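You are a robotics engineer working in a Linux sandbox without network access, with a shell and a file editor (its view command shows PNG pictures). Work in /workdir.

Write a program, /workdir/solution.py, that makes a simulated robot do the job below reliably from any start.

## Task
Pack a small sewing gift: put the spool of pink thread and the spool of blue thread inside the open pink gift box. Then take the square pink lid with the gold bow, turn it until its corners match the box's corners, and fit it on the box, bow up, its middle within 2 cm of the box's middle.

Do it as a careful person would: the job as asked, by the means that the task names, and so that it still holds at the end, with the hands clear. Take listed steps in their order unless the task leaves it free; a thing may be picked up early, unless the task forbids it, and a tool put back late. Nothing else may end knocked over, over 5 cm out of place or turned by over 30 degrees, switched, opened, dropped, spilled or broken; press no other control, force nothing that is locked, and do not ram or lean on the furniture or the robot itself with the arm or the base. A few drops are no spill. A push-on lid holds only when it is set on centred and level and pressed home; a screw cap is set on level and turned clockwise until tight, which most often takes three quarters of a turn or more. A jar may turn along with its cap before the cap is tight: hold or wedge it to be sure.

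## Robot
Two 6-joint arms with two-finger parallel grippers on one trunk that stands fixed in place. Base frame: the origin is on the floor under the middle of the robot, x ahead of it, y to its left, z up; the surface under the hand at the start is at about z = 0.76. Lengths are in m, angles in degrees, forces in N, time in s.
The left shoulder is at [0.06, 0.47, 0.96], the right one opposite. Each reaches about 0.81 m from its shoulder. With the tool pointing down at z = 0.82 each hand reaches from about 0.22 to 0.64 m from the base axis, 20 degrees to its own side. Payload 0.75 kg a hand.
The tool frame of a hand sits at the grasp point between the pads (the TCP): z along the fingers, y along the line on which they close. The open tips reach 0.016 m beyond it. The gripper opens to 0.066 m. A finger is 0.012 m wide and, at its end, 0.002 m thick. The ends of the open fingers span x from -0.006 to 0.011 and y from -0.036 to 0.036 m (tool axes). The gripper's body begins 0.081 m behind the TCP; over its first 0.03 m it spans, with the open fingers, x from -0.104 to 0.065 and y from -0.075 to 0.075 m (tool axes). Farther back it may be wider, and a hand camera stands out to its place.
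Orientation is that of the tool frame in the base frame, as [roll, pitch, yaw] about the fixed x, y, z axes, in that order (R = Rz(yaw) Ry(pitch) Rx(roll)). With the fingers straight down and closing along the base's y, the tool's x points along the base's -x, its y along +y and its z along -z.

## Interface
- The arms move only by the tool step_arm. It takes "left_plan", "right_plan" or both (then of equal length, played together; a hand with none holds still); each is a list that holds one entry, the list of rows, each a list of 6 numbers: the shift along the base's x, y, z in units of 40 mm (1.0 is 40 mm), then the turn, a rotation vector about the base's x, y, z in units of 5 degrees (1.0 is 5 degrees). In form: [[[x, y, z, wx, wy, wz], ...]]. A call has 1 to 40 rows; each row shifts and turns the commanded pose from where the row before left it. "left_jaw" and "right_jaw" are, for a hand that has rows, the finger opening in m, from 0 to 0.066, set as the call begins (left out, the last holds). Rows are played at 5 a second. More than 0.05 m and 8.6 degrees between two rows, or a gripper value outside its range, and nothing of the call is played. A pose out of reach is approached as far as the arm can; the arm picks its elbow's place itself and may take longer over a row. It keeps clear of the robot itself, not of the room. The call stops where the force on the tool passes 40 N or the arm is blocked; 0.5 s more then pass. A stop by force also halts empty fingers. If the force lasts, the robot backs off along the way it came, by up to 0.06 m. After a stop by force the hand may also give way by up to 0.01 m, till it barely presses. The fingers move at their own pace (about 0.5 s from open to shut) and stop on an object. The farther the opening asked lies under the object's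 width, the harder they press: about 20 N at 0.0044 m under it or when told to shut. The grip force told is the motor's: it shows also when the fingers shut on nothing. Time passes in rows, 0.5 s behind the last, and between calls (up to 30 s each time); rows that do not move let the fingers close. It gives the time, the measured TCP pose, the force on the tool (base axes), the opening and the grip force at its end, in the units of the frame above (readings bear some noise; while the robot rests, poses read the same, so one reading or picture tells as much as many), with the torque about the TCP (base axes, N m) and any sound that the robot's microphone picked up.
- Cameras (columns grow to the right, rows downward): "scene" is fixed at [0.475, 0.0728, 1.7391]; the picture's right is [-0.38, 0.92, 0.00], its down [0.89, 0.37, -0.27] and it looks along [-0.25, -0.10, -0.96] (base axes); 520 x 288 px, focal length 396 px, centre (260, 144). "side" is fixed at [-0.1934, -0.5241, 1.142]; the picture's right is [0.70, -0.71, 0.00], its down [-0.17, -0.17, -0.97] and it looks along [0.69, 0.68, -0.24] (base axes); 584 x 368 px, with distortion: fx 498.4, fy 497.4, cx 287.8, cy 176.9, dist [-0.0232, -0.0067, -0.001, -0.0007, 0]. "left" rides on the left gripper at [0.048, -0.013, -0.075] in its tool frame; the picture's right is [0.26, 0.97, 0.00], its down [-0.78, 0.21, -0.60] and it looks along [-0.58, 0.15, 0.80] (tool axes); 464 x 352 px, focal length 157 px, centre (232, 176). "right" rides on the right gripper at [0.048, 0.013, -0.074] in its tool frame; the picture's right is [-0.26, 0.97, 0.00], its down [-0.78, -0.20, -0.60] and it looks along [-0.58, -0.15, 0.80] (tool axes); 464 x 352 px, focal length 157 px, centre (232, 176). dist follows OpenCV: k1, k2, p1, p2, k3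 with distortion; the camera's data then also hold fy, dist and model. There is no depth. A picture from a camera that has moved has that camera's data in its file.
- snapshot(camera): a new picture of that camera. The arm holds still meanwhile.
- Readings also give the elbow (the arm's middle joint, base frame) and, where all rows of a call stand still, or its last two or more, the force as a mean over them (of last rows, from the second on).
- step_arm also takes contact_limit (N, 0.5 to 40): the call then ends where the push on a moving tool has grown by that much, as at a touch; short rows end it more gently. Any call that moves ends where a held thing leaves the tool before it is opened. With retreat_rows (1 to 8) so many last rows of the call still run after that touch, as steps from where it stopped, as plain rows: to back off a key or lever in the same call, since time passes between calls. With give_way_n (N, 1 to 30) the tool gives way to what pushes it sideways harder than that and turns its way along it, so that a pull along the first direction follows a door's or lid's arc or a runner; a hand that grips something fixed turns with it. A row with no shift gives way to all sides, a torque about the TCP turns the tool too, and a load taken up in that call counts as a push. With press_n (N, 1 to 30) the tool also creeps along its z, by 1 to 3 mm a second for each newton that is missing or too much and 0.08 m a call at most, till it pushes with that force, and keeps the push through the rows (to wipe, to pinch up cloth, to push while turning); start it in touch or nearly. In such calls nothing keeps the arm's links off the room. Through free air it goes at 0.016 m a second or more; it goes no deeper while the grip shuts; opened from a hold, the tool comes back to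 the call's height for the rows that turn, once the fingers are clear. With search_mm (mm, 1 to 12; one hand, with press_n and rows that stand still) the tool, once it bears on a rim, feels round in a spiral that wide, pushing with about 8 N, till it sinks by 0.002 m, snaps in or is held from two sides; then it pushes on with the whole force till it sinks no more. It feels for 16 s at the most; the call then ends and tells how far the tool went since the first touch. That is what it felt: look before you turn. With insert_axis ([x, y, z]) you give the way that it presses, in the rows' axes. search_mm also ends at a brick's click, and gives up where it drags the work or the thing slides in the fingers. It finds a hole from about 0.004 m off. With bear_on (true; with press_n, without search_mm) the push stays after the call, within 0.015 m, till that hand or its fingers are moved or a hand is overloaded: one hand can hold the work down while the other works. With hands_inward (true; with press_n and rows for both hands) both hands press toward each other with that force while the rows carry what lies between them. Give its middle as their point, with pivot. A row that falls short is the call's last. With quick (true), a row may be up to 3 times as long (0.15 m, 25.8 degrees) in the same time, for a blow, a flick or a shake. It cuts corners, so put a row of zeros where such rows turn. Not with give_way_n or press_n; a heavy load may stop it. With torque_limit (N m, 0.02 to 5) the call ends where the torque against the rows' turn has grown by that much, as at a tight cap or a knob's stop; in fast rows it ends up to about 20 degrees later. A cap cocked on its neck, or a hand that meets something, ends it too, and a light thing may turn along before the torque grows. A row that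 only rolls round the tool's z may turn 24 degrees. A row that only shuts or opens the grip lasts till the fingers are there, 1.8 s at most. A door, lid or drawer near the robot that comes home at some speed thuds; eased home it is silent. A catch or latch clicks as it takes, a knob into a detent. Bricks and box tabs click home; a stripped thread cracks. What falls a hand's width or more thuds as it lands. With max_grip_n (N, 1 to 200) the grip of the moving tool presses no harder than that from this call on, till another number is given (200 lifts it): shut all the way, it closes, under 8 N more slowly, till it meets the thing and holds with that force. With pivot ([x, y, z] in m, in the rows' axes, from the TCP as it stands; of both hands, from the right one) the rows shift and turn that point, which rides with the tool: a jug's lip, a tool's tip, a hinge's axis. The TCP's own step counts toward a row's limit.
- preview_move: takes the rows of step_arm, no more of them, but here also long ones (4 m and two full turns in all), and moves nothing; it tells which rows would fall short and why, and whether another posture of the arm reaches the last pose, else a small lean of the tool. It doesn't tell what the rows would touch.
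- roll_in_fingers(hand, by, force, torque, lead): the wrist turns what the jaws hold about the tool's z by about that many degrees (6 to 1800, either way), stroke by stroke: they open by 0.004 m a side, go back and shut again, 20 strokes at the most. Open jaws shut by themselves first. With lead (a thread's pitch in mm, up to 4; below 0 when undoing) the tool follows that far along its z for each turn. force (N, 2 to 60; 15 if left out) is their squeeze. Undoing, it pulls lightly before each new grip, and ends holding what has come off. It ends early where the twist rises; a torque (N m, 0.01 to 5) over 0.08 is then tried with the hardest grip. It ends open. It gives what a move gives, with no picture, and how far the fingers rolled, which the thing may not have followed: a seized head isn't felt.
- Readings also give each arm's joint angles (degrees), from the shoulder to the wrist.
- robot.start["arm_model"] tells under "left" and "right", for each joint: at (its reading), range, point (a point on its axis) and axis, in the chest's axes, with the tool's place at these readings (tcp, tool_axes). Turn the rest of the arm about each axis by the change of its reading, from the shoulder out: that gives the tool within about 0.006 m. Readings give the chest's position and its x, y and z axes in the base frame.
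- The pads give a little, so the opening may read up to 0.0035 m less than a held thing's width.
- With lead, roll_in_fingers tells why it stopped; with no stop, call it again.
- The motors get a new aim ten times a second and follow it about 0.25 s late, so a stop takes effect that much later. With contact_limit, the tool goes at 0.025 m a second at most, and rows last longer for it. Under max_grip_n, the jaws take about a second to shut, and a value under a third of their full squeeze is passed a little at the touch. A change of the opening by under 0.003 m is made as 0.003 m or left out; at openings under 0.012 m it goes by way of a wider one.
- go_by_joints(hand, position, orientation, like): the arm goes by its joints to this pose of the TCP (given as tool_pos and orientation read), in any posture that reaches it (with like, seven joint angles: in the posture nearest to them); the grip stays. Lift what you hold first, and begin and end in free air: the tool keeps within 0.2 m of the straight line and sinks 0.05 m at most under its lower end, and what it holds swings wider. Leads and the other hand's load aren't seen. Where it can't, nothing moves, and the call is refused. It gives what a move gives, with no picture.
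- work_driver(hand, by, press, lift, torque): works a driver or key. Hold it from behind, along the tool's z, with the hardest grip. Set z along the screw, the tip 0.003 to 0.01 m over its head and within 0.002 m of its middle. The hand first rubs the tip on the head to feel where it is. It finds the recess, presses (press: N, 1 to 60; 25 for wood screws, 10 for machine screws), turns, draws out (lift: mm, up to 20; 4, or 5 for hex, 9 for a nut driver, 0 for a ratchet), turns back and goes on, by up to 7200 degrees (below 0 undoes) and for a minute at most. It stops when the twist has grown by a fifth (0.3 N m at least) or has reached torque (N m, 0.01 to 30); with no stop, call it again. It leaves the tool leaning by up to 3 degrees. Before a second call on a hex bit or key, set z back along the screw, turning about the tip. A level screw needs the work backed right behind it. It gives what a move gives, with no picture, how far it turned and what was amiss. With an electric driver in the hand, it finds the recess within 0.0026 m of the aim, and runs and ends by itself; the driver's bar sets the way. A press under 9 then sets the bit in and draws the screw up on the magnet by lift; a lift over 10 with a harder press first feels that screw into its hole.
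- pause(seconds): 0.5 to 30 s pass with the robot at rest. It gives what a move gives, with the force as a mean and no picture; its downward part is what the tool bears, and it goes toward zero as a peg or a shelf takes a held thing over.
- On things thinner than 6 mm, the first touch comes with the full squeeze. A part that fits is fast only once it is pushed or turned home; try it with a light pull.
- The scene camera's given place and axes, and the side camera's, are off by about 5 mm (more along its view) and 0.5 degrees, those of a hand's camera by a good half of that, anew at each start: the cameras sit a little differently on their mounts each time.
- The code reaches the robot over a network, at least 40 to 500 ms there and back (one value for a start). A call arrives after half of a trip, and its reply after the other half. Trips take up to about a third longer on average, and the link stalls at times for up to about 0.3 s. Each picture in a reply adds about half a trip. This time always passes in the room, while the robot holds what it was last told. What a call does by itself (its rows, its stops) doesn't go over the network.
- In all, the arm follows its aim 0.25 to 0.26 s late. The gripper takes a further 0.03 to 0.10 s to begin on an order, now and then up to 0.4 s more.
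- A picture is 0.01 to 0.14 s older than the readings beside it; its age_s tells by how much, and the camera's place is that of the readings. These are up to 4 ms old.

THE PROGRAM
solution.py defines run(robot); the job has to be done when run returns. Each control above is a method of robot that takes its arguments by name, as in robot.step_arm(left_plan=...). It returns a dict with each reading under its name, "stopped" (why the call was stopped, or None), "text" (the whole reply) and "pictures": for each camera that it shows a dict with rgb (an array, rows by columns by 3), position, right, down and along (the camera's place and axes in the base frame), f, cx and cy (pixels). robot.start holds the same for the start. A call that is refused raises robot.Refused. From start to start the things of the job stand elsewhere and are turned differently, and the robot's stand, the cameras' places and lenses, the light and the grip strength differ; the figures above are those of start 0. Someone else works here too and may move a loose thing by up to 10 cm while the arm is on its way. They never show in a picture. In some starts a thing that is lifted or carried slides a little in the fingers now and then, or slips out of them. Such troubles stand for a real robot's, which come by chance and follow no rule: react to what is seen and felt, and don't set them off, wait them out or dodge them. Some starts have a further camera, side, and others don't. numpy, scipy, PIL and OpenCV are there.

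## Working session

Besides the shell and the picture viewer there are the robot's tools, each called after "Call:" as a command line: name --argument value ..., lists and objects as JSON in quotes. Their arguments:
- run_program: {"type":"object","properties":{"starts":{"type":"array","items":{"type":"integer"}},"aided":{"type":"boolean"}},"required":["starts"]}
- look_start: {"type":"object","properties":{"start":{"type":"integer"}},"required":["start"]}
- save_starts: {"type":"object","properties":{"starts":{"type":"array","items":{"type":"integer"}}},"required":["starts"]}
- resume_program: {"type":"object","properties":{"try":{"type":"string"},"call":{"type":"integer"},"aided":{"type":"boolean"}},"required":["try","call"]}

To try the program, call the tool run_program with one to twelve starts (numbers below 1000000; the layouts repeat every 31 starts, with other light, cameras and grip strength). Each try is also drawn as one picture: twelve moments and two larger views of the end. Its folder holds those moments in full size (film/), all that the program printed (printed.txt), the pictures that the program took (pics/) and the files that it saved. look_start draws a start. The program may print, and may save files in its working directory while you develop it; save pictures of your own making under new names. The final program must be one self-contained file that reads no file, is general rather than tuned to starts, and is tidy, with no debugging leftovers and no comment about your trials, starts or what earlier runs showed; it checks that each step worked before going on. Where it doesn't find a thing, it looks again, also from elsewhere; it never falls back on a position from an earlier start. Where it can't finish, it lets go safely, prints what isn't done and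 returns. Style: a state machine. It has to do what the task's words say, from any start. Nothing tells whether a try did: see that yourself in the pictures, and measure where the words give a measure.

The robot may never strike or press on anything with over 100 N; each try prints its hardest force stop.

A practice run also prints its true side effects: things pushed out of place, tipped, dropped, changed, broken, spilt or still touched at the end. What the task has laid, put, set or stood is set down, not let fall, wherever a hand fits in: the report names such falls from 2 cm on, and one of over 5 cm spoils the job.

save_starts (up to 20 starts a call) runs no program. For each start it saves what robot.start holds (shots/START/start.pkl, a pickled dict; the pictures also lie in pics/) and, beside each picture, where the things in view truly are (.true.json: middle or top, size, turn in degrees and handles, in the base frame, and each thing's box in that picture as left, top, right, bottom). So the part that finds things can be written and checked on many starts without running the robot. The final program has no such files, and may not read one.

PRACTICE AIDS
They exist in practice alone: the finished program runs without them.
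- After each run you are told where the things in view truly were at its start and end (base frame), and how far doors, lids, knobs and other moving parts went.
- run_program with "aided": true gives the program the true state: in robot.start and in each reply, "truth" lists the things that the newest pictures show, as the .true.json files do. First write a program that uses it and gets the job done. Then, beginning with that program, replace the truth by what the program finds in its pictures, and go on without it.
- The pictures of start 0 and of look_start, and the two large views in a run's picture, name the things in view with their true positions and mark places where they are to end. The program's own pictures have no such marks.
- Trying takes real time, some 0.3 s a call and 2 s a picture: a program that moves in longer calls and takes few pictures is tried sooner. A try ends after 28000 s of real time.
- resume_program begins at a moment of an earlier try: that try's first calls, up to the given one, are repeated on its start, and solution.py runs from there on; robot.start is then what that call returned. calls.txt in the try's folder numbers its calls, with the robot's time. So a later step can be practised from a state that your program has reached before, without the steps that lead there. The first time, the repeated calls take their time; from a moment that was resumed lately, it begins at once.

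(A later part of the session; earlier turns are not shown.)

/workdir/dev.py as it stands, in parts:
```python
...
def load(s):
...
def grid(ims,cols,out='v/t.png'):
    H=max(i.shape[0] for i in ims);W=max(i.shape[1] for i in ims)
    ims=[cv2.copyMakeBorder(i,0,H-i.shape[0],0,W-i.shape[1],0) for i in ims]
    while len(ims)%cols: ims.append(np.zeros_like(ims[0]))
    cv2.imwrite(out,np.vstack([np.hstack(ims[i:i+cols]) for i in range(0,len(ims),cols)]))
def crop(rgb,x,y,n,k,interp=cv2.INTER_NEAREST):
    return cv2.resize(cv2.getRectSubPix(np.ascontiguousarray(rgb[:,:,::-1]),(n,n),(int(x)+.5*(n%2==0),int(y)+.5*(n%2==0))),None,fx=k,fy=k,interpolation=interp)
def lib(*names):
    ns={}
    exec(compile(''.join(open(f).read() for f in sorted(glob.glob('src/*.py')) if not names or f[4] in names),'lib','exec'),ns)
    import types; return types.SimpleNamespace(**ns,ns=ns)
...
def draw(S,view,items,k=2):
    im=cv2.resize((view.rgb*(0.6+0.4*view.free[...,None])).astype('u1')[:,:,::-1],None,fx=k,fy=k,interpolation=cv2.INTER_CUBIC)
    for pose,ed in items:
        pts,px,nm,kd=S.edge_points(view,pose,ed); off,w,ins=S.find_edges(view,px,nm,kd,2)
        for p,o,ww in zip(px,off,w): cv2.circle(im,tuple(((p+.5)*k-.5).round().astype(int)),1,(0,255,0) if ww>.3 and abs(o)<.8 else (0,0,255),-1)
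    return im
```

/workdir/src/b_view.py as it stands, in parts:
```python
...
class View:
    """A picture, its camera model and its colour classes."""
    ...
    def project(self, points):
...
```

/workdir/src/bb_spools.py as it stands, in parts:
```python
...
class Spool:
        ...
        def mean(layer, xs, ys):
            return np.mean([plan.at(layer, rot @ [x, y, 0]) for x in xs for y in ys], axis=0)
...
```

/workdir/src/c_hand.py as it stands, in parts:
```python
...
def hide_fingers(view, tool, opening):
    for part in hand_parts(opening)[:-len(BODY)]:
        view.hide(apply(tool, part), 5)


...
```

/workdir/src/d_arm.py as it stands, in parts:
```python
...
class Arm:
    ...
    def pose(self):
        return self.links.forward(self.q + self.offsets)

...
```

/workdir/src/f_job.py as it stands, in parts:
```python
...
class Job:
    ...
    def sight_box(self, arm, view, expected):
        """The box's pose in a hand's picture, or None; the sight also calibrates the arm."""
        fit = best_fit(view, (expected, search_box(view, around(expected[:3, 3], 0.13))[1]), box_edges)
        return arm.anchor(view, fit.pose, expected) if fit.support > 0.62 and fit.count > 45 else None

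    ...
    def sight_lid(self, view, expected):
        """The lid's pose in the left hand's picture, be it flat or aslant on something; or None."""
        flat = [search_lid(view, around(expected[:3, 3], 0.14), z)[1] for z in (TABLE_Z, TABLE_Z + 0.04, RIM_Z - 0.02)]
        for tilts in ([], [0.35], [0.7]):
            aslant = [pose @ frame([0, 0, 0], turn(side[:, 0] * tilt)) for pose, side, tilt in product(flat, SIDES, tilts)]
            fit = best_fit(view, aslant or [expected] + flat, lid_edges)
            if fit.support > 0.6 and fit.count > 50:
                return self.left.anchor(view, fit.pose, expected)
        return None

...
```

Call:
run_program --starts '[10,1,16]' --aided true

```text
start 10: the program ran to its end; ended at 800 s after 385 calls; force stops 0; side effects: none; picture: runs/008_start10/film.png
truly, at the start (base frame, m): thread spool middle [0.371, -0.231, 0.781], turned -36.0 degrees; gift box top [0.271, -0.035, 0.764], turned 94.0 degrees; thread spool middle [0.343, -0.154, 0.781], turned 109.0 degrees; box lid middle [0.288, 0.244, 0.786], turned 121.0 degrees; gift box middle [0.271, -0.035, 0.808], turned 94.0 degrees; thread spool middle [0.345, -0.301, 0.781], turned -90.0 degrees; left clip lever middle [0.562, -0.252, 0.788], turned to -1.4 degrees (shut -29.0, open 20.0); binder clip middle [0.549, -0.244, 0.78], turned -123.0 degrees; napkin box lid middle [0.7, -0.307, 0.808], turned to -0.0 degrees (shut 0.0, open 150.0); red stitched napkin middle [0.703, -0.305, 0.786], its own corners [[0.63, -0.261, 0.786], [0.629, -0.264, 0.786], [0.634, -0.263, 0.788], [0.634, -0.26, 0.788]], 27% lying open; clear napkin box middle [0.704, -0.306, 0.795], turned -76.0 degrees; journal cover middle [0.72,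 -0.325, 0.776], turned to -0.0 degrees (shut 180.0, open 0.0); ink pencil middle [0.687, -0.134, 0.768], turned -90.0 degrees; frosted plastic board middle [0.718, -0.291, 0.767], turned -90.0 degrees; ink pencil middle [0.688, -0.123, 0.768], turned -90.0 degrees; ink pencil middle [0.69, -0.112, 0.768], turned -90.0 degrees
truly, at the end (base frame, m): thread spool middle [0.271, -0.056, 0.785], turned 20.0 degrees; gift box top [0.271, -0.035, 0.764], turned 94.0 degrees; thread spool middle [0.268, -0.014, 0.785], turned 110.0 degrees; box lid middle [0.288, 0.244, 0.786], turned 121.0 degrees; gift box middle [0.271, -0.035, 0.808], turned 94.0 degrees; thread spool middle [0.345, -0.301, 0.781], turned -90.0 degrees; right clip lever middle [0.564, -0.63, 0.788], turned to -1.3 degrees (shut -29.0, open 20.0); binder clip middle [0.551, -0.639, 0.78], turned -52.0 degrees
truly, parts that move: left clip lever turns from -29 (shut) to 20 (open) degrees: -1.4 at the start, -1.4 to -1.4 on the way, -1.4 at the end; napkin box lid turns from 0 (shut) to 150 (open) degrees: -0 at the start, -0 to -0 on the way, -0 at the end; journal cover turns from 180 (shut) to 0 (open) degrees: -0 at the start, -0 to -0 on the way, -0 at the end; right clip lever turns from -29 (shut) to 20 (open) degrees: -1.3 at the start, -1.3 to -1.3 on the way, -1.3 at the end
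Not done: the blue spool is not in the box.
Not done: the lid is not on.
sur ib fs as ts ib ps ib fs as ts ib ps ib fs sur ib fs sur ib fs sur ib fs sur ib fs sur ib fs sur ib fs sur ib fs sur ib gu fin t799.6

start 1: the program ran to its end; ended at 947 s after 414 calls; force stops 0; side effects: none; picture: runs/008_start1/film.png
truly, at the start (base frame, m): thread spool middle [0.346, -0.077, 0.781], turned -131.0 degrees; gift box top [0.387, 0.13, 0.764], turned 154.0 degrees; thread spool middle [0.322, -0.154, 0.781], turned 2.0 degrees; box lid middle [0.369, 0.44, 0.786], turned 38.0 degrees; gift box middle [0.387, 0.13, 0.808], turned 154.0 degrees; thread spool middle [0.345, -0.237, 0.781], turned -90.0 degrees; orange stitched napkin middle [0.679, 0.297, 0.775], its own corners [[0.542, 0.421, 0.775], [0.55, 0.178, 0.775], [0.799, 0.182, 0.776], [0.791, 0.425, 0.775]], 100% lying open; felt pressing board middle [0.675, 0.3, 0.768], turned -90.0 degrees; left clip lever middle [0.562, -0.252, 0.788], turned to -1.4 degrees (shut -29.0, open 20.0); binder clip middle [0.549, -0.244, 0.78], turned -123.0 degrees
truly, at the end (base frame, m): thread spool middle [0.405, 0.122, 0.785], turned -72.0 degrees; gift box top [0.387, 0.13, 0.764], turned 154.0 degrees; thread spool middle [0.368, 0.139, 0.785], turned 65.0 degrees; box lid middle [0.369, 0.44, 0.786], turned 38.0 degrees; gift box middle [0.387, 0.13, 0.808], turned 154.0 degrees; thread spool middle [0.345, -0.237, 0.781], turned -90.0 degrees; right clip lever middle [0.564, -0.63, 0.788], turned to -1.3 degrees (shut -29.0, open 20.0); binder clip middle [0.552, -0.639, 0.78], turned -52.0 degrees
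truly, parts that move: left clip lever turns from -29 (shut) to 20 (open) degrees: -1.4 at the start, -1.4 to -1.4 on the way, -1.4 at the end; right clip lever turns from -29 (shut) to 20 (open) degrees: -1.3 at the start, -1.3 to -1.3 on the way, -1.3 at the end; napkin box lid turns from 0 (shut) to 150 (open) degrees: -0 at the start, -0 to -0 on the way, -0 at the end; journal cover turns from 180 (shut) to 0 (open) degrees: -0 at the start, -0 to -0 on the way, -0 at the end
Not done: the blue spool is not in the box.
Not done: the lid is not on.
sur ib fs as ts ib ps ho as ts ib ps ib fs as ts ib ps ho as ts ib ps ib fs sur ib fs sur ib fs sur ib fs sur ib fs sur ib fs sur ib fs sur ib fs sur ib gu fin t946.8

start 16: the program ran to its end; ended at 218 s after 126 calls; force stops 0; side effects: none; picture: runs/008_start16/film.png
truly, at the start (base frame, m): thread spool middle [0.47, -0.221, 0.781], turned 18.0 degrees; gift box top [0.408, -0.063, 0.765], turned 40.0 degrees; thread spool middle [0.333, -0.205, 0.781], turned -54.0 degrees; box lid middle [0.35, 0.401, 0.786], turned 20.0 degrees; gift box middle [0.408, -0.063, 0.81], turned 40.0 degrees; thread spool middle [0.345, -0.28, 0.781], turned -90.0 degrees; left clip lever middle [0.562, -0.252, 0.788], turned to -1.4 degrees (shut -29.0, open 20.0); binder clip middle [0.549, -0.244, 0.78], turned -123.0 degrees
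truly, at the end (base frame, m): thread spool middle [0.398, -0.098, 0.786], turned 29.0 degrees; thread spool middle [0.43, -0.073, 0.787], turned -61.0 degrees; box lid middle [0.413, -0.086, 0.858], turned -51.0 degrees; gift box middle [0.413, -0.086, 0.81], turned 39.0 degrees; thread spool middle [0.345, -0.28, 0.781], turned -90.0 degrees; right clip lever middle [0.564, -0.63, 0.788], turned to -1.3 degrees (shut -29.0, open 20.0); binder clip middle [0.552, -0.639, 0.78], turned -52.0 degrees
truly, parts that move: left clip lever turns from -29 (shut) to 20 (open) degrees: -1.4 at the start, -1.4 to -1.4 on the way, -1.4 at the end; napkin box lid turns from 0 (shut) to 150 (open) degrees: -0 at the start, -0 to -0 on the way, -0 at the end; journal cover turns from 180 (shut) to 0 (open) degrees: -0 at the start, -0 to -0 on the way, -0 at the end; right clip lever turns from -29 (shut) to 20 (open) degrees: -1.3 at the start, -1.3 to -1.3 on the way, -1.3 at the end
Done: both spools are in the box and the lid is on.
sur ib fs as ts ts ib ps ib fs as ts ib ps ib fl tl wb bl sl wb bl sl wb bl sl wb bl sl cl fin t217.5
```

```bash
cd /workdir && cut -c1-250 runs/008_start16/notes.txt | sed 's/spool\[[^]]*\]y[-0-9]*t0 *//g' | head -230
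```

```text
== survey right call 0 t0
  pic 3 scene lid[350, 401, 786]y20t0 box[408, -63, 810]y40t1 
== inspect_box right call 3 t9.2
  pic 5 right lid[350, 401, 786]y20t0 box[408, -63, 810]y40t1 
    fit box 0.77 n131 (404.4 -60.0 764.7 y38.9 t1.1)
    fit box 0.77 n131 (404.4 -60.0 764.7 y38.9 t1.1)
    anchor (408.3 -67.2 760.2 y39.2 t0.0) off [-0.2  0.2  0.4 -0.9 -0.1 -0.3] mount [-4.7 -0.2 -1.7]
    spools []
== find_spool right call 5 t14.4
    spools ['None[ 330.8 -210.1]', 'gold[ 341.8 -285.9]', 'pink[ 468.3 -228. ]']
  pic 7 right lid[350, 401, 786]y20t0 box[408, -63, 810]y40t1 
    spools ['pink[ 467.1 -226.6]']
== approach_spool right call 7 t19.0
  pic 9 right lid[350, 401, 786]y20t0 box[408, -63, 810]y40t1 
    spools ['pink[ 468.  -225.8]']
== take_spool right call 9 t22.2
  pic 11 right lid[350, 401, 786]y20t0 box[408, -63, 810]y40t1 
    spools ['pink[ 438.8 -271.4]']
== take_spool right call 11 t25.6
  pic 13 right lid[350, 401, 786]y20t0 box[408, -63, 810]y40t1 
    spools ['pink[ 438.3 -272.3]']
  arrive 15 (440.9 -270.9 827.0 h28 l0.0) miss [-0.4  0.2 -0.4 -0.1  0.3 -0.1] bend 88 F [-14.8, -9.2, 1.6] 0.05
  arrive 16 (440.9 -270.9 797.0 h28 l0.0) miss [ 0.9  1.4  1.   0.2 -0.2 -0. ] bend 89 F [4.1, 2.3, 6.1] 0.05
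  grip 17 0.0 0.0237 (441.7 -269.7 797.3 h28 l0.2) lid[350, 401, 786]y20t0 box[408, -63, 810]y40t1 
== inspect_box right call 18 t37.0
  pic 20 right spool[397, -74, 960]y40t11 lid[350, 401, 786]y20t0 box[408, -63, 810]y40t1 
    fit box 1.00 n115 (408.7 -67.5 760.4 y39.2 t0.4)
    fit box 1.00 n115 (408.7 -67.5 760.4 y39.2 t0.4)
    anchor (408.3 -67.0 760.1 y39.1 t0.2) off [-0.2  0.3  0.4 -0.7 -0.2 -0.4] mount [-4.6 -0.2 -1.4]
    spools []
== pack_spool right call 20 t40.5
  pic 22 right spool[391, -77, 923]y30t1 lid[350, 401, 786]y20t0 box[408, -63, 810]y40t1 
    fit box 1.00 n80 (408.8 -66.4 760.1 y39.2 t0.2)
  arrive 23 (395.3 -77.5 845.4 h39 l0.0) miss [-1.7 -0.3  1.  -0.  -0.2  0.2] bend 61 F [3.1, 3.3, 6.4] 0.0237
  arrive 24 (395.3 -77.5 810.4 h39 l0.0) miss [ 0.3  1.3 -0.8 -0.3  0.1  0.2] bend 61 F [2.0, 2.6, 5.9] 0.0237
  arrive 29 (395.3 -77.5 800.4 h39 l0.0) miss [ 1.   1.5  2.3  0.3 -0.2 -0.1] bend 62 F [-8.1, -11.8, 12.3] 0.0237
  grip 30 0.04 0.04 (396.9 -76.3 802.8 h39 l0.4) spool[394, -75, 786]y30t1 lid[350, 401, 786]y20t0 box[408, -62, 810]y40t1 
== inspect_box right call 31 t59.0
  pic 33 right spool[394, -75, 786]y30t1 lid[350, 401, 786]y20t0 box[408, -62, 810]y40t1 
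    fit box 1.00 n139 (408.5 -65.7 760.1 y39.1 t0.2)
    fit box 1.00 n139 (408.5 -65.7 760.1 y39.1 t0.2)
    anchor (408.5 -66.2 760.0 y39.1 t0.1) off [-0.2  0.2  0.5 -0.7 -0.2 -0.4] mount [-4.6 -0.2 -1.5]
    spools ['pink[393.5 -78.6]']
== find_spool right call 33 t61.1
    spools []
  pic 35 right spool[394, -75, 786]y30t1 lid[350, 401, 786]y20t0 box[408, -62, 810]y40t1 
    spools ['blue[ 330.6 -209.6]', 'gold[ 341.4 -283.5]']
== approach_spool right call 35 t66.0
  pic 37 right spool[394, -75, 786]y30t1 lid[350, 401, 786]y20t0 box[408, -62, 810]y40t1 
    spools ['blue[ 331.3 -209.2]', 'gold[ 342.2 -283.2]']
== take_spool right call 37 t69.4
  pic 39 right spool[394, -75, 786]y30t1 lid[350, 401, 786]y20t0 box[408, -62, 810]y40t1 
    spools ['blue[ 331.  -208.3]']
  arrive 41 (333.1 -206.2 827.0 h44 l0.0) miss [-0.4  0.  -1.6 -0.1  0.  -0.1] bend 101 F [-10.1, -9.6, 2.8] 0.05
  arrive 42 (333.1 -206.2 797.0 h44 l0.0) miss [-0.4  0.2 -0.1  0.  -0.2  0.3] bend 102 F [2.1, 2.2, 6.5] 0.05
  grip 43 0.0 0.0237 (332.8 -206.5 796.7 h44 l0.3) spool[394, -75, 786]y30t1 spool[332, -204, 781]y-54t1 lid[350, 401, 786]y20t0 box[408, -62, 810]y40t1 
== inspect_box right call 44 t80.1
  pic 46 right spool[394, -75, 786]y30t1 spool[396, -70, 962]y-49t11 lid[350, 401, 786]y20t0 box[408, -62, 810]y40t1 
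    fit box 1.00 n115 (408.7 -66.4 760.4 y39.2 t0.0)
    fit box 1.00 n115 (408.7 -66.4 760.4 y39.2 t0.1)
    anchor (408.6 -66.3 760.2 y39.1 t0.0) off [-0.2  0.3  0.5 -0.7 -0.2 -0.4] mount [-4.6 -0.3 -1.6]
    spools ['pink[393.6 -78.7]']
== pack_spool right call 46 t83.8
  pic 48 right spool[394, -75, 786]y30t1 spool[422, -52, 924]y-59t5 lid[350, 401, 786]y20t0 box[408, -62, 810]y40t1 
    fit box 1.00 n66 (409.1 -65.3 759.7 y39.2 t0.3)
  arrive 49 (424.5 -53.4 846.0 h39 l5.0) miss [ 0.8  1.   0.9  0.   0.3 -0.1] bend 51 F [3.1, 3.2, 5.6] 0.0237
  arrive 50 (424.5 -53.4 811.0 h39 l5.0) miss [-1.  -2.  -0.2 -0.1  0.2  0.1] bend 55 F [1.6, 1.7, 5.4] 0.0237
  arrive 51 (424.5 -53.4 801.0 h39 l5.0) miss [ 1.  -0.1  1.7  0.2 -0.4  0.3] bend 55 F [-10.3, -13.5, 5.4] 0.0237
  grip 52 0.04 0.0396 (426.0 -53.1 802.6 h40 l5.6) spool[395, -73, 786]y31t1 spool[426, -48, 787]y-59t1 lid[350, 401, 786]y20t0 box[410, -61, 810]y40t1 
== inspect_box right call 53 t97.4
  pic 55 right spool[395, -73, 786]y31t1 spool[426, -48, 787]y-59t1 lid[350, 401, 786]y20t0 box[410, -61, 810]y40t1 
    fit box 0.77 n136 (409.9 -64.8 760.1 y39.3 t0.0)
    fit box 1.00 n136 (409.9 -64.8 760.1 y39.3 t0.1)
    anchor (409.7 -65.0 760.0 y39.2 t0.1) off [-0.2  0.2  0.6 -0.7 -0.2 -0.4] mount [-4.6 -0.3 -1.6]
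    spools ['pink[394.8 -77.3]', 'blue[425.4 -52.6]']
== find_lid right call 55 t99.5
  pic 57 scene spool[395, -73, 786]y31t1 spool[426, -48, 787]y-59t1 lid[350, 401, 786]y20t0 box[410, -61, 810]y40t1 
  pic 59 left spool[395, -73, 786]y31t1 spool[426, -48, 787]y-59t1 lid[350, 401, 786]y20t0 box[410, -61, 810]y40t1 
    fit lid 0.09 n16 (375.0 379.1 837.0 y19.4 t0.1)
    fit lid 0.99 n136 (359.2 418.1 764.1 y19.3 t3.6)
    fit lid 0.99 n136 (359.2 418.1 764.1 y19.3 t3.6)
    fit lid 0.71 n101 (359.2 418.1 764.0 y109.4 t3.9)
    anchor (358.6 385.6 760.8 y19.6 t0.4) off [-0.5  1.4 -1.  -3.6 -0.6 -0.2] mount [-2.7  1.1  5.5]
== take_lid left call 59 t107.7
  pic 61 left spool[395, -73, 786]y31t1 spool[426, -48, 787]y-59t1 lid[350, 401, 786]y20t0 box[410, -61, 810]y40t1 
    fit lid 0.93 n163 (351.2 381.5 757.8 y18.7 t1.1)
    fit lid 0.93 n163 (351.2 381.5 757.8 y18.7 t1.1)
    fit lid 0.06 n6 (283.3 375.2 805.7 y58.4 t6.5)
    fit lid 0.12 n12 (372.6 325.7 841.7 y19.3 t4.3)
    anchor (354.1 386.2 759.2 y19.0 t0.4) off [ 0.   1.6 -1.5 -3.6 -0.   0.5] mount [-2.6  1.1  5.6]
  grip 62 0.042 0.0422 (360.3 383.5 860.5 h18 l31.0) spool[395, -73, 786]y31t1 spool[426, -48, 787]y-59t1 lid[350, 401, 786]y20t0 box[410, -61, 810]y40t1 
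  arrive 64 (353.7 386.5 820.5 h19 l29.9) miss [-1.1 -0.6 -0.4  0.1  0.1  0.1] bend 136 F [-3.4, 4.5, 4.5] 0.0422
  arrive 65 (353.7 386.4 812.5 h19 l29.9) miss [ 0.3  0.3  0.6  0.3 -0.1  0.4] bend 136 F [2.7, -1.1, 4.9] 0.0422
  grip 66 0.0 0.0148 (353.6 386.6 812.3 h19 l30.1) spool[395, -73, 786]y31t1 spool[426, -48, 787]y-59t1 lid[350, 400, 786]y20t0 box[410, -61, 810]y40t1 
  pic 69 left spool[395, -73, 786]y31t1 spool[426, -48, 787]y-59t1 lid[348, 399, 920]y21t0 box[410, -61, 810]y40t1 
    fit lid 0.89 n114 (353.4 385.3 895.4 y19.6 t0.2)
== watch_box left call 69 t124.9
  pic 71 right spool[395, -73, 786]y31t1 spool[426, -48, 787]y-59t1 lid[349, 398, 922]y21t0 box[410, -61, 810]y40t1 
    fit box 0.98 n149 (409.1 -66.3 757.8 y39.1 t0.7)
    fit box 0.98 n149 (409.1 -66.3 757.8 y39.1 t0.7)
    anchor (409.1 -65.9 758.7 y39.2 t0.7) off [-0.1  0.2  0.3 -0.9 -0.1 -0.2] mount [-4.6 -0.3 -1.6]
== bring_lid left call 71 t129.9
  pic 73 left spool[395, -73, 786]y31t1 spool[426, -48, 787]y-59t1 lid[416, -36, 898]y-49t8 box[410, -61, 810]y40t1 
    fit lid 0.90 n120 (407.3 -55.4 868.4 y-50.3 t8.5)
  pic 74 right spool[395, -73, 786]y31t1 spool[426, -48, 787]y-59t1 lid[416, -36, 898]y-49t8 box[410, -61, 810]y40t1 
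    fit lid 0.87 n82 (414.6 -45.2 869.6 y-49.4 t8.0)
    fit box 0.98 n117 (409.0 -65.7 758.6 y39.3 t0.6)
    rel [-13.2  18.1  13.7] [-7.8 -3.6  1.3] depths [-18.9  -0.1 -27.3  -8.5] vs guess [ 7.4 10.2  1.2  1.2  1.4  0.7] corner [-1.  1.] F [-13.5, 19.5, -2.7]
  arrive 75 (402.9 -56.1 939.4 h-52 l38.1) miss [ 0.1 -0.1  3.7 -0.4 -0.2 -0.3] bend 62 F [13.9, -18.5, 0.0] 0.0148
  pic 76 right spool[395, -73, 786]y31t1 spool[426, -48, 787]y-59t1 lid[410, -46, 914]y-50t10 box[410, -61, 810]y40t1 
    fit lid 0.72 n68 (409.7 -56.0 886.2 y-50.9 t9.8)
    fit box 0.98 n118 (409.1 -65.8 758.6 y39.3 t0.6)
    rel [-8.2  7.6 30.5] [-7.1 -7.5 -0.1] depths [-30.  -12.9 -48.1 -31. ] vs guess [-0.7  0.3 -0.3  0.  -0.   0.1] corner [-1.  1.] F [13.9, -18.5, 0.0]
== seat_lid left call 76 t138.1
  arrive 78 (403.8 -56.1 920.6 h-52 l38.1) miss [1.3 1.5 0.1 0.  0.2 0.2] bend 64 F [-13.6, 17.3, -2.2] 0.0148
  pic 80 right spool[396, -79, 786]y31t1 spool[427, -53, 787]y-59t1 lid[412, -69, 869]y-50t6 box[411, -67, 809]y40t1 
    fit lid 0.54 n67 (409.6 -72.5 842.2 y-50.8 t6.2)
    fit box 1.00 n51 (410.5 -71.5 758.6 y39.5 t0.6)
    rel [ -0.5  -0.8 -13.4] [-2.4  5.4 -0.3] depths [ 3.8  9.7 17.  22.9] vs guess [-2.4  4.7 -2.7  4.7  5.5 -0.8] corner [-1.  1.] F [-12.0, 22.2, 1.2]
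  pic 82 left spool[393, -79, 786]y30t1 spool[424, -53, 787]y-59t1 lid[408, -69, 920]y-50t6 box[408, -66, 810]y40t1 
    fit lid 0.88 n122 (397.2 -83.0 889.8 y-51.8 t5.0)
== watch_box left call 82 t148.1
  pic 84 right spool[393, -79, 786]y30t1 spool[424, -53, 787]y-59t1 lid[408, -69, 922]y-50t6 box[408, -66, 810]y40t1 
    fit box 1.00 n84 (407.0 -71.4 758.2 y39.2 t0.4)
    fit box 0.17 n25 (525.5 -170.5 748.1 y65.2 t19.1)
    anchor (408.0 -71.3 759.2 y39.2 t0.3) off [-0.1  0.2  0.1 -1.  -0.1 -0.1] mount [-4.6 -0.3 -1.6]
== bring_lid left call 84 t150.7
  pic 86 left spool[393, -79, 786]y30t1 spool[424, -53, 787]y-59t1 lid[419, -44, 926]y-50t8 box[408, -66, 810]y40t1 
    fit lid 0.91 n127 (411.2 -63.6 896.9 y-51.2 t9.3)
  pic 87 right spool[393, -79, 786]y30t1 spool[424, -53, 787]y-59t1 lid[419, -44, 926]y-50t8 box[408, -66, 810]y40t1 
    fit lid 0.76 n67 (419.2 -53.4 898.6 y-49.9 t8.3)
    fit box 0.97 n117 (407.9 -71.4 759.2 y39.1 t0.4)
    rel [-7.5 20.8 42.2] [-6.9 -5.2  1. ] depths [-44.4 -27.6 -56.8 -40. ] vs guess [ 8.  10.2  1.6  1.2  1.1  1.1] corner [-1.  1.] F [12.9, -20.3, -0.5]
  arrive 89 (400.0 -60.1 939.0 h-52 l45.0) miss [ 0.1  1.1  0.4  0.2  0.1 -0.4] bend 69 F [-11.2, 17.2, -2.5] 0.0148
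  pic 90 right spool[393, -79, 786]y30t1 spool[424, -53, 787]y-59t1 lid[408, -49, 911]y-51t9 box[408, -66, 810]y40t1 
    fit lid 0.72 n66 (408.6 -59.1 883.7 y-51.4 t9.5)
    fit box 0.97 n110 (408.1 -71.3 759.2 y39.2 t0.4)
    rel [-9.8  8.7 27.4] [-7.3 -6.8 -0.6] depths [-28.  -10.6 -44.3 -26.9] vs guess [-0.4  0.5  0.1 -0.1  0.2 -0.2] corner [-1.  1.] F [-11.2, 17.2, -2.5]
== seat_lid left call 90 t157.1
  arrive 91 (400.4 -60.6 919.8 h-52 l45.0) miss [-0.1  0.1  0.2 -0.2 -0.  -0.2] bend 71 F [3.7, -3.1, 6.0] 0.0148
  pic 93 right spool[396, -86, 790]y29t5 spool[427, -61, 793]y-60t5 lid[408, -77, 879]y-51t2 box[409, -75, 814]y39t5 
    fit lid 0.52 n64 (407.7 -82.2 851.5 y-51.7 t2.5)
    fit box 0.80 n37 (412.4 -74.6 759.3 y40.2 t0.4)
    rel [ 2.3 -8.1 -4.7] [-2.6  0.8 -2. ] depths [0.6 7.  2.4 8.8] vs guess [-1.1  2.1 -0.2  1.7  3.3 -2.1] corner [-1.  1.] F [-10.0, 20.2, 5.2]
  pic 95 left spool[396, -86, 786]y30t1 spool[427, -61, 787]y-60t1 lid[408, -75, 918]y-51t1 box[410, -74, 810]y39t1 
    fit lid 0.89 n126 (398.6 -90.4 888.2 y-52.4 t1.1)
== watch_box left call 95 t166.0
  pic 97 right spool[396, -86, 786]y30t1 spool[427, -61, 787]y-60t1 lid[408, -75, 920]y-51t0 box[410, -74, 810]y39t1 
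    fit box 0.99 n81 (409.9 -78.9 759.3 y38.0 t0.5)
    fit box 0.18 n22 (521.9 -185.6 753.9 y74.0 t11.8)
    anchor (409.1 -77.8 759.6 y38.5 t0.4) off [ 0.1  0.4 -0.2 -1.2  0.1 -0.1] mount [-4.6 -0.3 -1.6]
== bring_lid left call 97 t168.5
  pic 99 left spool[396, -86, 786]y30t1 spool[427, -61, 787]y-60t1 lid[420, -48, 926]y-50t8 box[410, -74, 810]y39t1 
    fit lid 0.90 n126 (411.8 -67.7 897.3 y-51.5 t9.5)
  pic 100 right spool[396, -86, 786]y30t1 spool[427, -61, 787]y-60t1 lid[420, -48, 926]y-50t8 box[410, -74, 810]y39t1 
    fit lid 0.73 n66 (418.6 -55.6 899.1 y-50.0 t8.5)
    fit box 0.98 n119 (408.7 -77.7 759.6 y38.4 t0.4)
    rel [-11.8  22.3  42.3] [-6.9 -5.6  1.5] depths [-44.  -27.3 -57.3 -40.6] vs guess [ 6.8 12.1  1.7  1.2  0.9  1.3] corner [-1.  1.] F [12.2, -20.8, -1.4]
  arrive 102 (401.9 -68.5 938.8 h-52 l46.8) miss [ 0.5 -0.2 -1.8  0.1 -0.4  0.3] bend 68 F [-10.4, 18.4, -1.1] 0.0152
  pic 103 right spool[396, -86, 786]y30t1 spool[427, -61, 787]y-60t1 lid[412, -59, 909]y-51t9 box[410, -74, 810]y39t1 
    fit lid 0.74 n77 (410.7 -67.4 882.3 y-51.4 t9.5)
    fit box 0.98 n109 (408.8 -77.7 759.6 y38.5 t0.4)
    rel [-7.4  8.7 25.6] [-6.9 -7.2  0.2] depths [-25.3  -8.7 -42.5 -26. ] vs guess [ 0.1 -0.1  0.3 -0.1  0.1 -0.1] corner [-1.  1.] F [-10.4, 18.4, -1.1]
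== seat_lid left call 103 t174.7
  arrive 104 (401.7 -68.5 919.4 h-51 l46.8) miss [-0.3 -2.   0.4  0.2 -0.  -0.3] bend 69 F [2.7, -3.9, 5.2] 0.0152
  pic 106 right spool[398, -93, 788]y29t3 spool[429, -68, 790]y-60t3 lid[412, -83, 881]y-51t1 box[412, -82, 812]y39t3 
    fit lid 0.54 n68 (411.1 -87.0 853.4 y-51.1 t1.7)
    fit box 0.83 n34 (412.9 -83.0 759.6 y39.6 t0.4)
    rel [ 1.5 -3.3 -3.2] [-1.7  0.7 -0.7] depths [0.2 4.4 2.  6.2] vs guess [ 0.6  1.8 -0.3  2.3  1.9 -0.4] corner [-1.  1.] F [-9.6, 21.0, 3.4]
  pic 108 left spool[397, -92, 786]y29t1 spool[428, -67, 787]y-60t1 lid[412, -83, 920]y-51t1 box[412, -80, 810]y39t1 
    fit lid 0.90 n129 (402.1 -98.0 890.4 y-52.5 t0.8)
== watch_box left call 108 t183.6
  pic 110 right spool[397, -92, 786]y29t1 spool[428, -67, 787]y-60t1 lid[412, -83, 922]y-51t1 box[412, -80, 810]y39t1 
    fit box 1.00 n85 (410.6 -84.1 759.4 y38.3 t0.3)
    fit box 0.10 n8 (513.1 -206.4 753.0 y62.6 t3.7)
    anchor (410.4 -83.7 759.6 y38.5 t0.3) off [ 0.2  0.4 -0.5 -1.3  0.3 -0. ] mount [-4.6 -0.3 -1.6]
== bring_lid left call 110 t186.1
  pic 112 left spool[397, -92, 786]y29t1 spool[428, -67, 787]y-60t1 lid[419, -52, 924]y-50t8 box[412, -80, 810]y39t1 
    fit lid 0.90 n128 (410.3 -71.6 895.0 y-51.7 t9.5)
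  pic 113 right spool[397, -92, 786]y29t1 spool[428, -67, 787]y-60t1 lid[419, -52, 924]y-50t8 box[412, -80, 810]y39t1 
    fit lid 0.70 n60 (416.6 -59.4 896.7 y-49.6 t8.7)
    fit box 0.94 n116 (410.3 -83.8 759.7 y38.4 t0.3)
    rel [-15.5  20.7  39.9] [-7.4 -5.1  1.9] depths [-43.  -24.9 -55.  -36.9] vs guess [ 6.3 12.2  1.7  1.   1.2  1.9] corner [-1.  1.] F [11.2, -21.3, -0.6]
  arrive 115 (403.3 -74.1 938.4 h-52 l49.4) miss [-0.1  0.  -1.2 -0.1  0.2  0. ] bend 69 F [-11.6, 17.0, -2.2] 0.0152
  pic 116 right spool[397, -92, 786]y29t1 spool[428, -67, 787]y-60t1 lid[413, -65, 910]y-52t10 box[412, -80, 810]y39t1 
    fit lid 0.74 n73 (411.4 -73.1 883.0 y-51.6 t9.8)
    fit box 0.97 n109 (410.5 -83.6 759.6 y38.5 t0.3)
    rel [-8.   7.9 26.4] [-7.3 -7.  -0.2] depths [-26.7  -9.1 -43.6 -26. ] vs guess [ 0.3  0.1  0.5  0.  -0.  -0.1] corner [-1.  1.] F [-11.6, 17.0, -2.2]
== seat_lid left call 116 t192.0
  arrive 117 (403.1 -74.0 918.8 h-52 l49.5) miss [ 2.1 -0.1  0.3 -0.1 -0.3  0.2] bend 70 F [3.0, -4.0, 6.3] 0.0152
  pic 119 right spool[398, -98, 786]y29t1 spool[429, -73, 787]y-61t1 lid[413, -86, 866]y-51t1 box[413, -86, 810]y38t1 
    fit lid 0.55 n69 (411.9 -90.3 839.2 y-51.7 t0.8)
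    fit box 1.00 n42 (411.9 -89.2 759.7 y38.7 t0.4)
    rel [  0.8  -0.2 -17.4] [-0.  -0.9 -0.4] depths [18.5 18.5 16.3 16.3] vs guess [ 2.3  0.7 -0.6  0.5 -0.8 -0.6] corner [-1.  1.] F [-10.2, 20.3, 1.0]
  pic 121 right spool[398, -98, 786]y29t1 spool[429, -73, 787]y-61t1 lid[413, -87, 858]y-51t1 box[413, -86, 810]y38t1 
    fit lid 0.57 n68 (411.4 -90.0 830.8 y-51.1 t0.7)
    fit box 1.00 n38 (411.7 -89.3 759.7 y38.8 t0.4)
    rel [  0.2  -0.3 -25.9] [ 0.4 -0.1  0. ] depths [26.5 25.6 26.2 25.4] vs guess [-0.4  0.4 -0.2  0.3  0.   0.2] corner [-1.  1.] F [-5.1, 12.6, 4.6]
  grip 122 0.04 0.04 (400.0 -100.9 881.5 h-51 l42.3) spool[398, -98, 786]y29t1 spool[430, -73, 787]y-61t1 lid[413, -86, 858]y-51t1 box[413, -86, 810]y39t1 
== check_lid left call 123 t204.8
  pic 125 right spool[398, -98, 786]y29t1 spool[430, -73, 787]y-61t1 lid[413, -86, 858]y-51t1 box[413, -86, 810]y39t1 
    fit lid 0.63 n91 (411.6 -89.7 830.5 y-51.1 t0.5)
    fit box 1.00 n38 (411.9 -89.5 759.7 y38.7 t0.4)
    rel [ -0.2   0.1 -26.2] [ 0.1 -0.3  0.2] depths [26.7 26.3 26.1 25.7] vs guess [ 0.2  0.3 -0.3 -0.3  0.1  0.1] corner [-1.  1.] F [-7.5, -3.2, -9.5]
== finish left call 125 t211.0
```

```bash
cd /workdir && cat > show.py <<'E'
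"""show.py run cols scale [state-or-numbers...]: overlays of logged hand views"""
from dev import *
import sys
S=lib()
def mkview(l):
    p=l['pose']; v=S.View(dict(rgb=l['rgb'],position=p[:3,3],right=p[:3,0],down=p[:3,1],along=p[:3,2],f=l['focal'][0],cx=l['centre'][0]+.5,cy=l['centre'][1]+.5))
    S.hide_fingers(v,l['tool'],l['opening']); return v
def loadlog(run): return pickle.load(open(f'runs/{run}/log.pkl','rb'))
if __name__=='__main__':
    run,cols,k=sys.argv[1],int(sys.argv[2]),float(sys.argv[3]); sel=sys.argv[4:]; ims=[]
    for l in loadlog(run):
        if sel and l['state'] not in sel and str(l['n']) not in sel: continue
        v=mkview(l); items=[]
        for name in('box_edges','lid_edges'):
            fs=[f for f in l['fits'] if f[0]==name]
            if fs: items.append((v.pose@max(fs,key=lambda f:f[2]*f[3])[1],getattr(S,name)))
        im=draw(S,v,items,k)
        for p,c,ly in l['spools']:
            w=v.pose@p; px=v.project(w[:3,3]+[0,0,.017 if ly else .043]); cv2.putText(im,(c or '?')[0]+('L' if ly else ''),tuple((px*k).astype(int)),0,.6,(0,0,255),2)
        im=im[:int(im.shape[0]*.66)]
        cv2.putText(im,f"{l['n']} {l['state']} {l['side'][0]}",(5,15),0,.5,(0,255,255),1); ims.append(im)
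    grid(ims[:24],cols)
E
grep -n -A7 "== inspect_box" runs/008_start10/notes.txt | sed 's/spool\[[^]]*\]y[-0-9]*t0 *//g' | cut -c1-200 | sed -n 25,50p; python3 - <<'E'
from show import *
ims=[]
for run in('008_start10','008_start1','008_start16'):
    L=[l for l in loadlog(run) if l['state']=='inspect_box'][4:8]
    for l in L:
        v=mkview(l); a=l['area'][0]; ims.append(crop(l['rgb'],*v.project(np.r_[np.mean(a,axis=1),.8]),100,4,cv2.INTER_CUBIC)); print(run,l['n'],[(c,ly) for p,c,ly in l['spools']])
grid(ims,4)
E
```

```text
41-== find_spool right call 26 t48.6
42-    spools []
--
54:== inspect_box right call 36 t66.0
55-  pic 38 right spool[265, -50, 964]y80t12 lid[288, 244, 786]y121t0 box[271, -35, 808]y94t0 
56-    fit box 0.89 n84 (273.3 -35.5 760.2 y4.2 t0.3)
57-    fit box 0.89 n84 (273.3 -35.5 760.1 y4.2 t0.3)
58-    anchor (273.6 -34.9 760.3 y4.2 t0.2) off [ 0.5  0.1 -0.2  0.  -1.8  1.5] mount [-2.1 -1.4  1.8]
59-    spools ['pink[273.8 -55.3]']
60-== pack_spool right call 38 t69.3
61-  pic 40 right spool[268, -18, 922]y110t4 lid[288, 244, 786]y121t0 box[271, -35, 808]y94t0 
--
67:== inspect_box right call 45 t82.9
68-  pic 47 right lid[288, 244, 786]y121t0 box[271, -35, 808]y94t0 
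69-    fit box 0.92 n116 (273.5 -34.6 760.3 y4.1 t0.1)
70-    fit box 0.92 n116 (273.5 -34.6 760.3 y4.1 t0.1)
71-    anchor (273.6 -34.7 760.1 y4.2 t0.1) off [ 0.5  0.1 -0.2  0.  -1.9  1.5] mount [-2.1 -1.4  1.8]
72-    spools ['None[269.9 -14.4]', 'pink[273.6 -55.2]']
73-  pic 49 right lid[288, 244, 786]y121t0 box[271, -35, 808]y94t0 
74-    fit box 0.93 n175 (272.6 -33.8 761.3 y4.3 t0.7)
--
115:== inspect_box left call 84 t161.3
116-  pic 86 left lid[288, 244, 786]y121t0 box[271, -35, 808]y94t0 
117-    fit box 0.90 n155 (277.0 -21.1 759.0 y4.8 t1.9)
118-    fit box 0.90 n155 (277.0 -21.1 759.0 y4.8 t1.9)
119-    anchor (270.9 -34.5 760.4 y4.0 t0.1) off [-0.3 -0.1  0.  -1.1 -1.4  0.7] mount [ 3.7  1.8 -3. ]
008_start10 47 [(None, False), ('pink', False)]
008_start10 49 [(None, False), ('pink', False)]
008_start10 51 [(None, False), ('pink', False)]
008_start10 86 [(None, False), ('pink', False)]
008_start1 60 [('pink', False)]
008_start1 80 [('pink', False)]
008_start1 89 [(None, False), ('pink', False)]
008_start1 91 [(None, False), ('pink', False)]
008_start16 55 [('pink', False), ('blue', False)]
```

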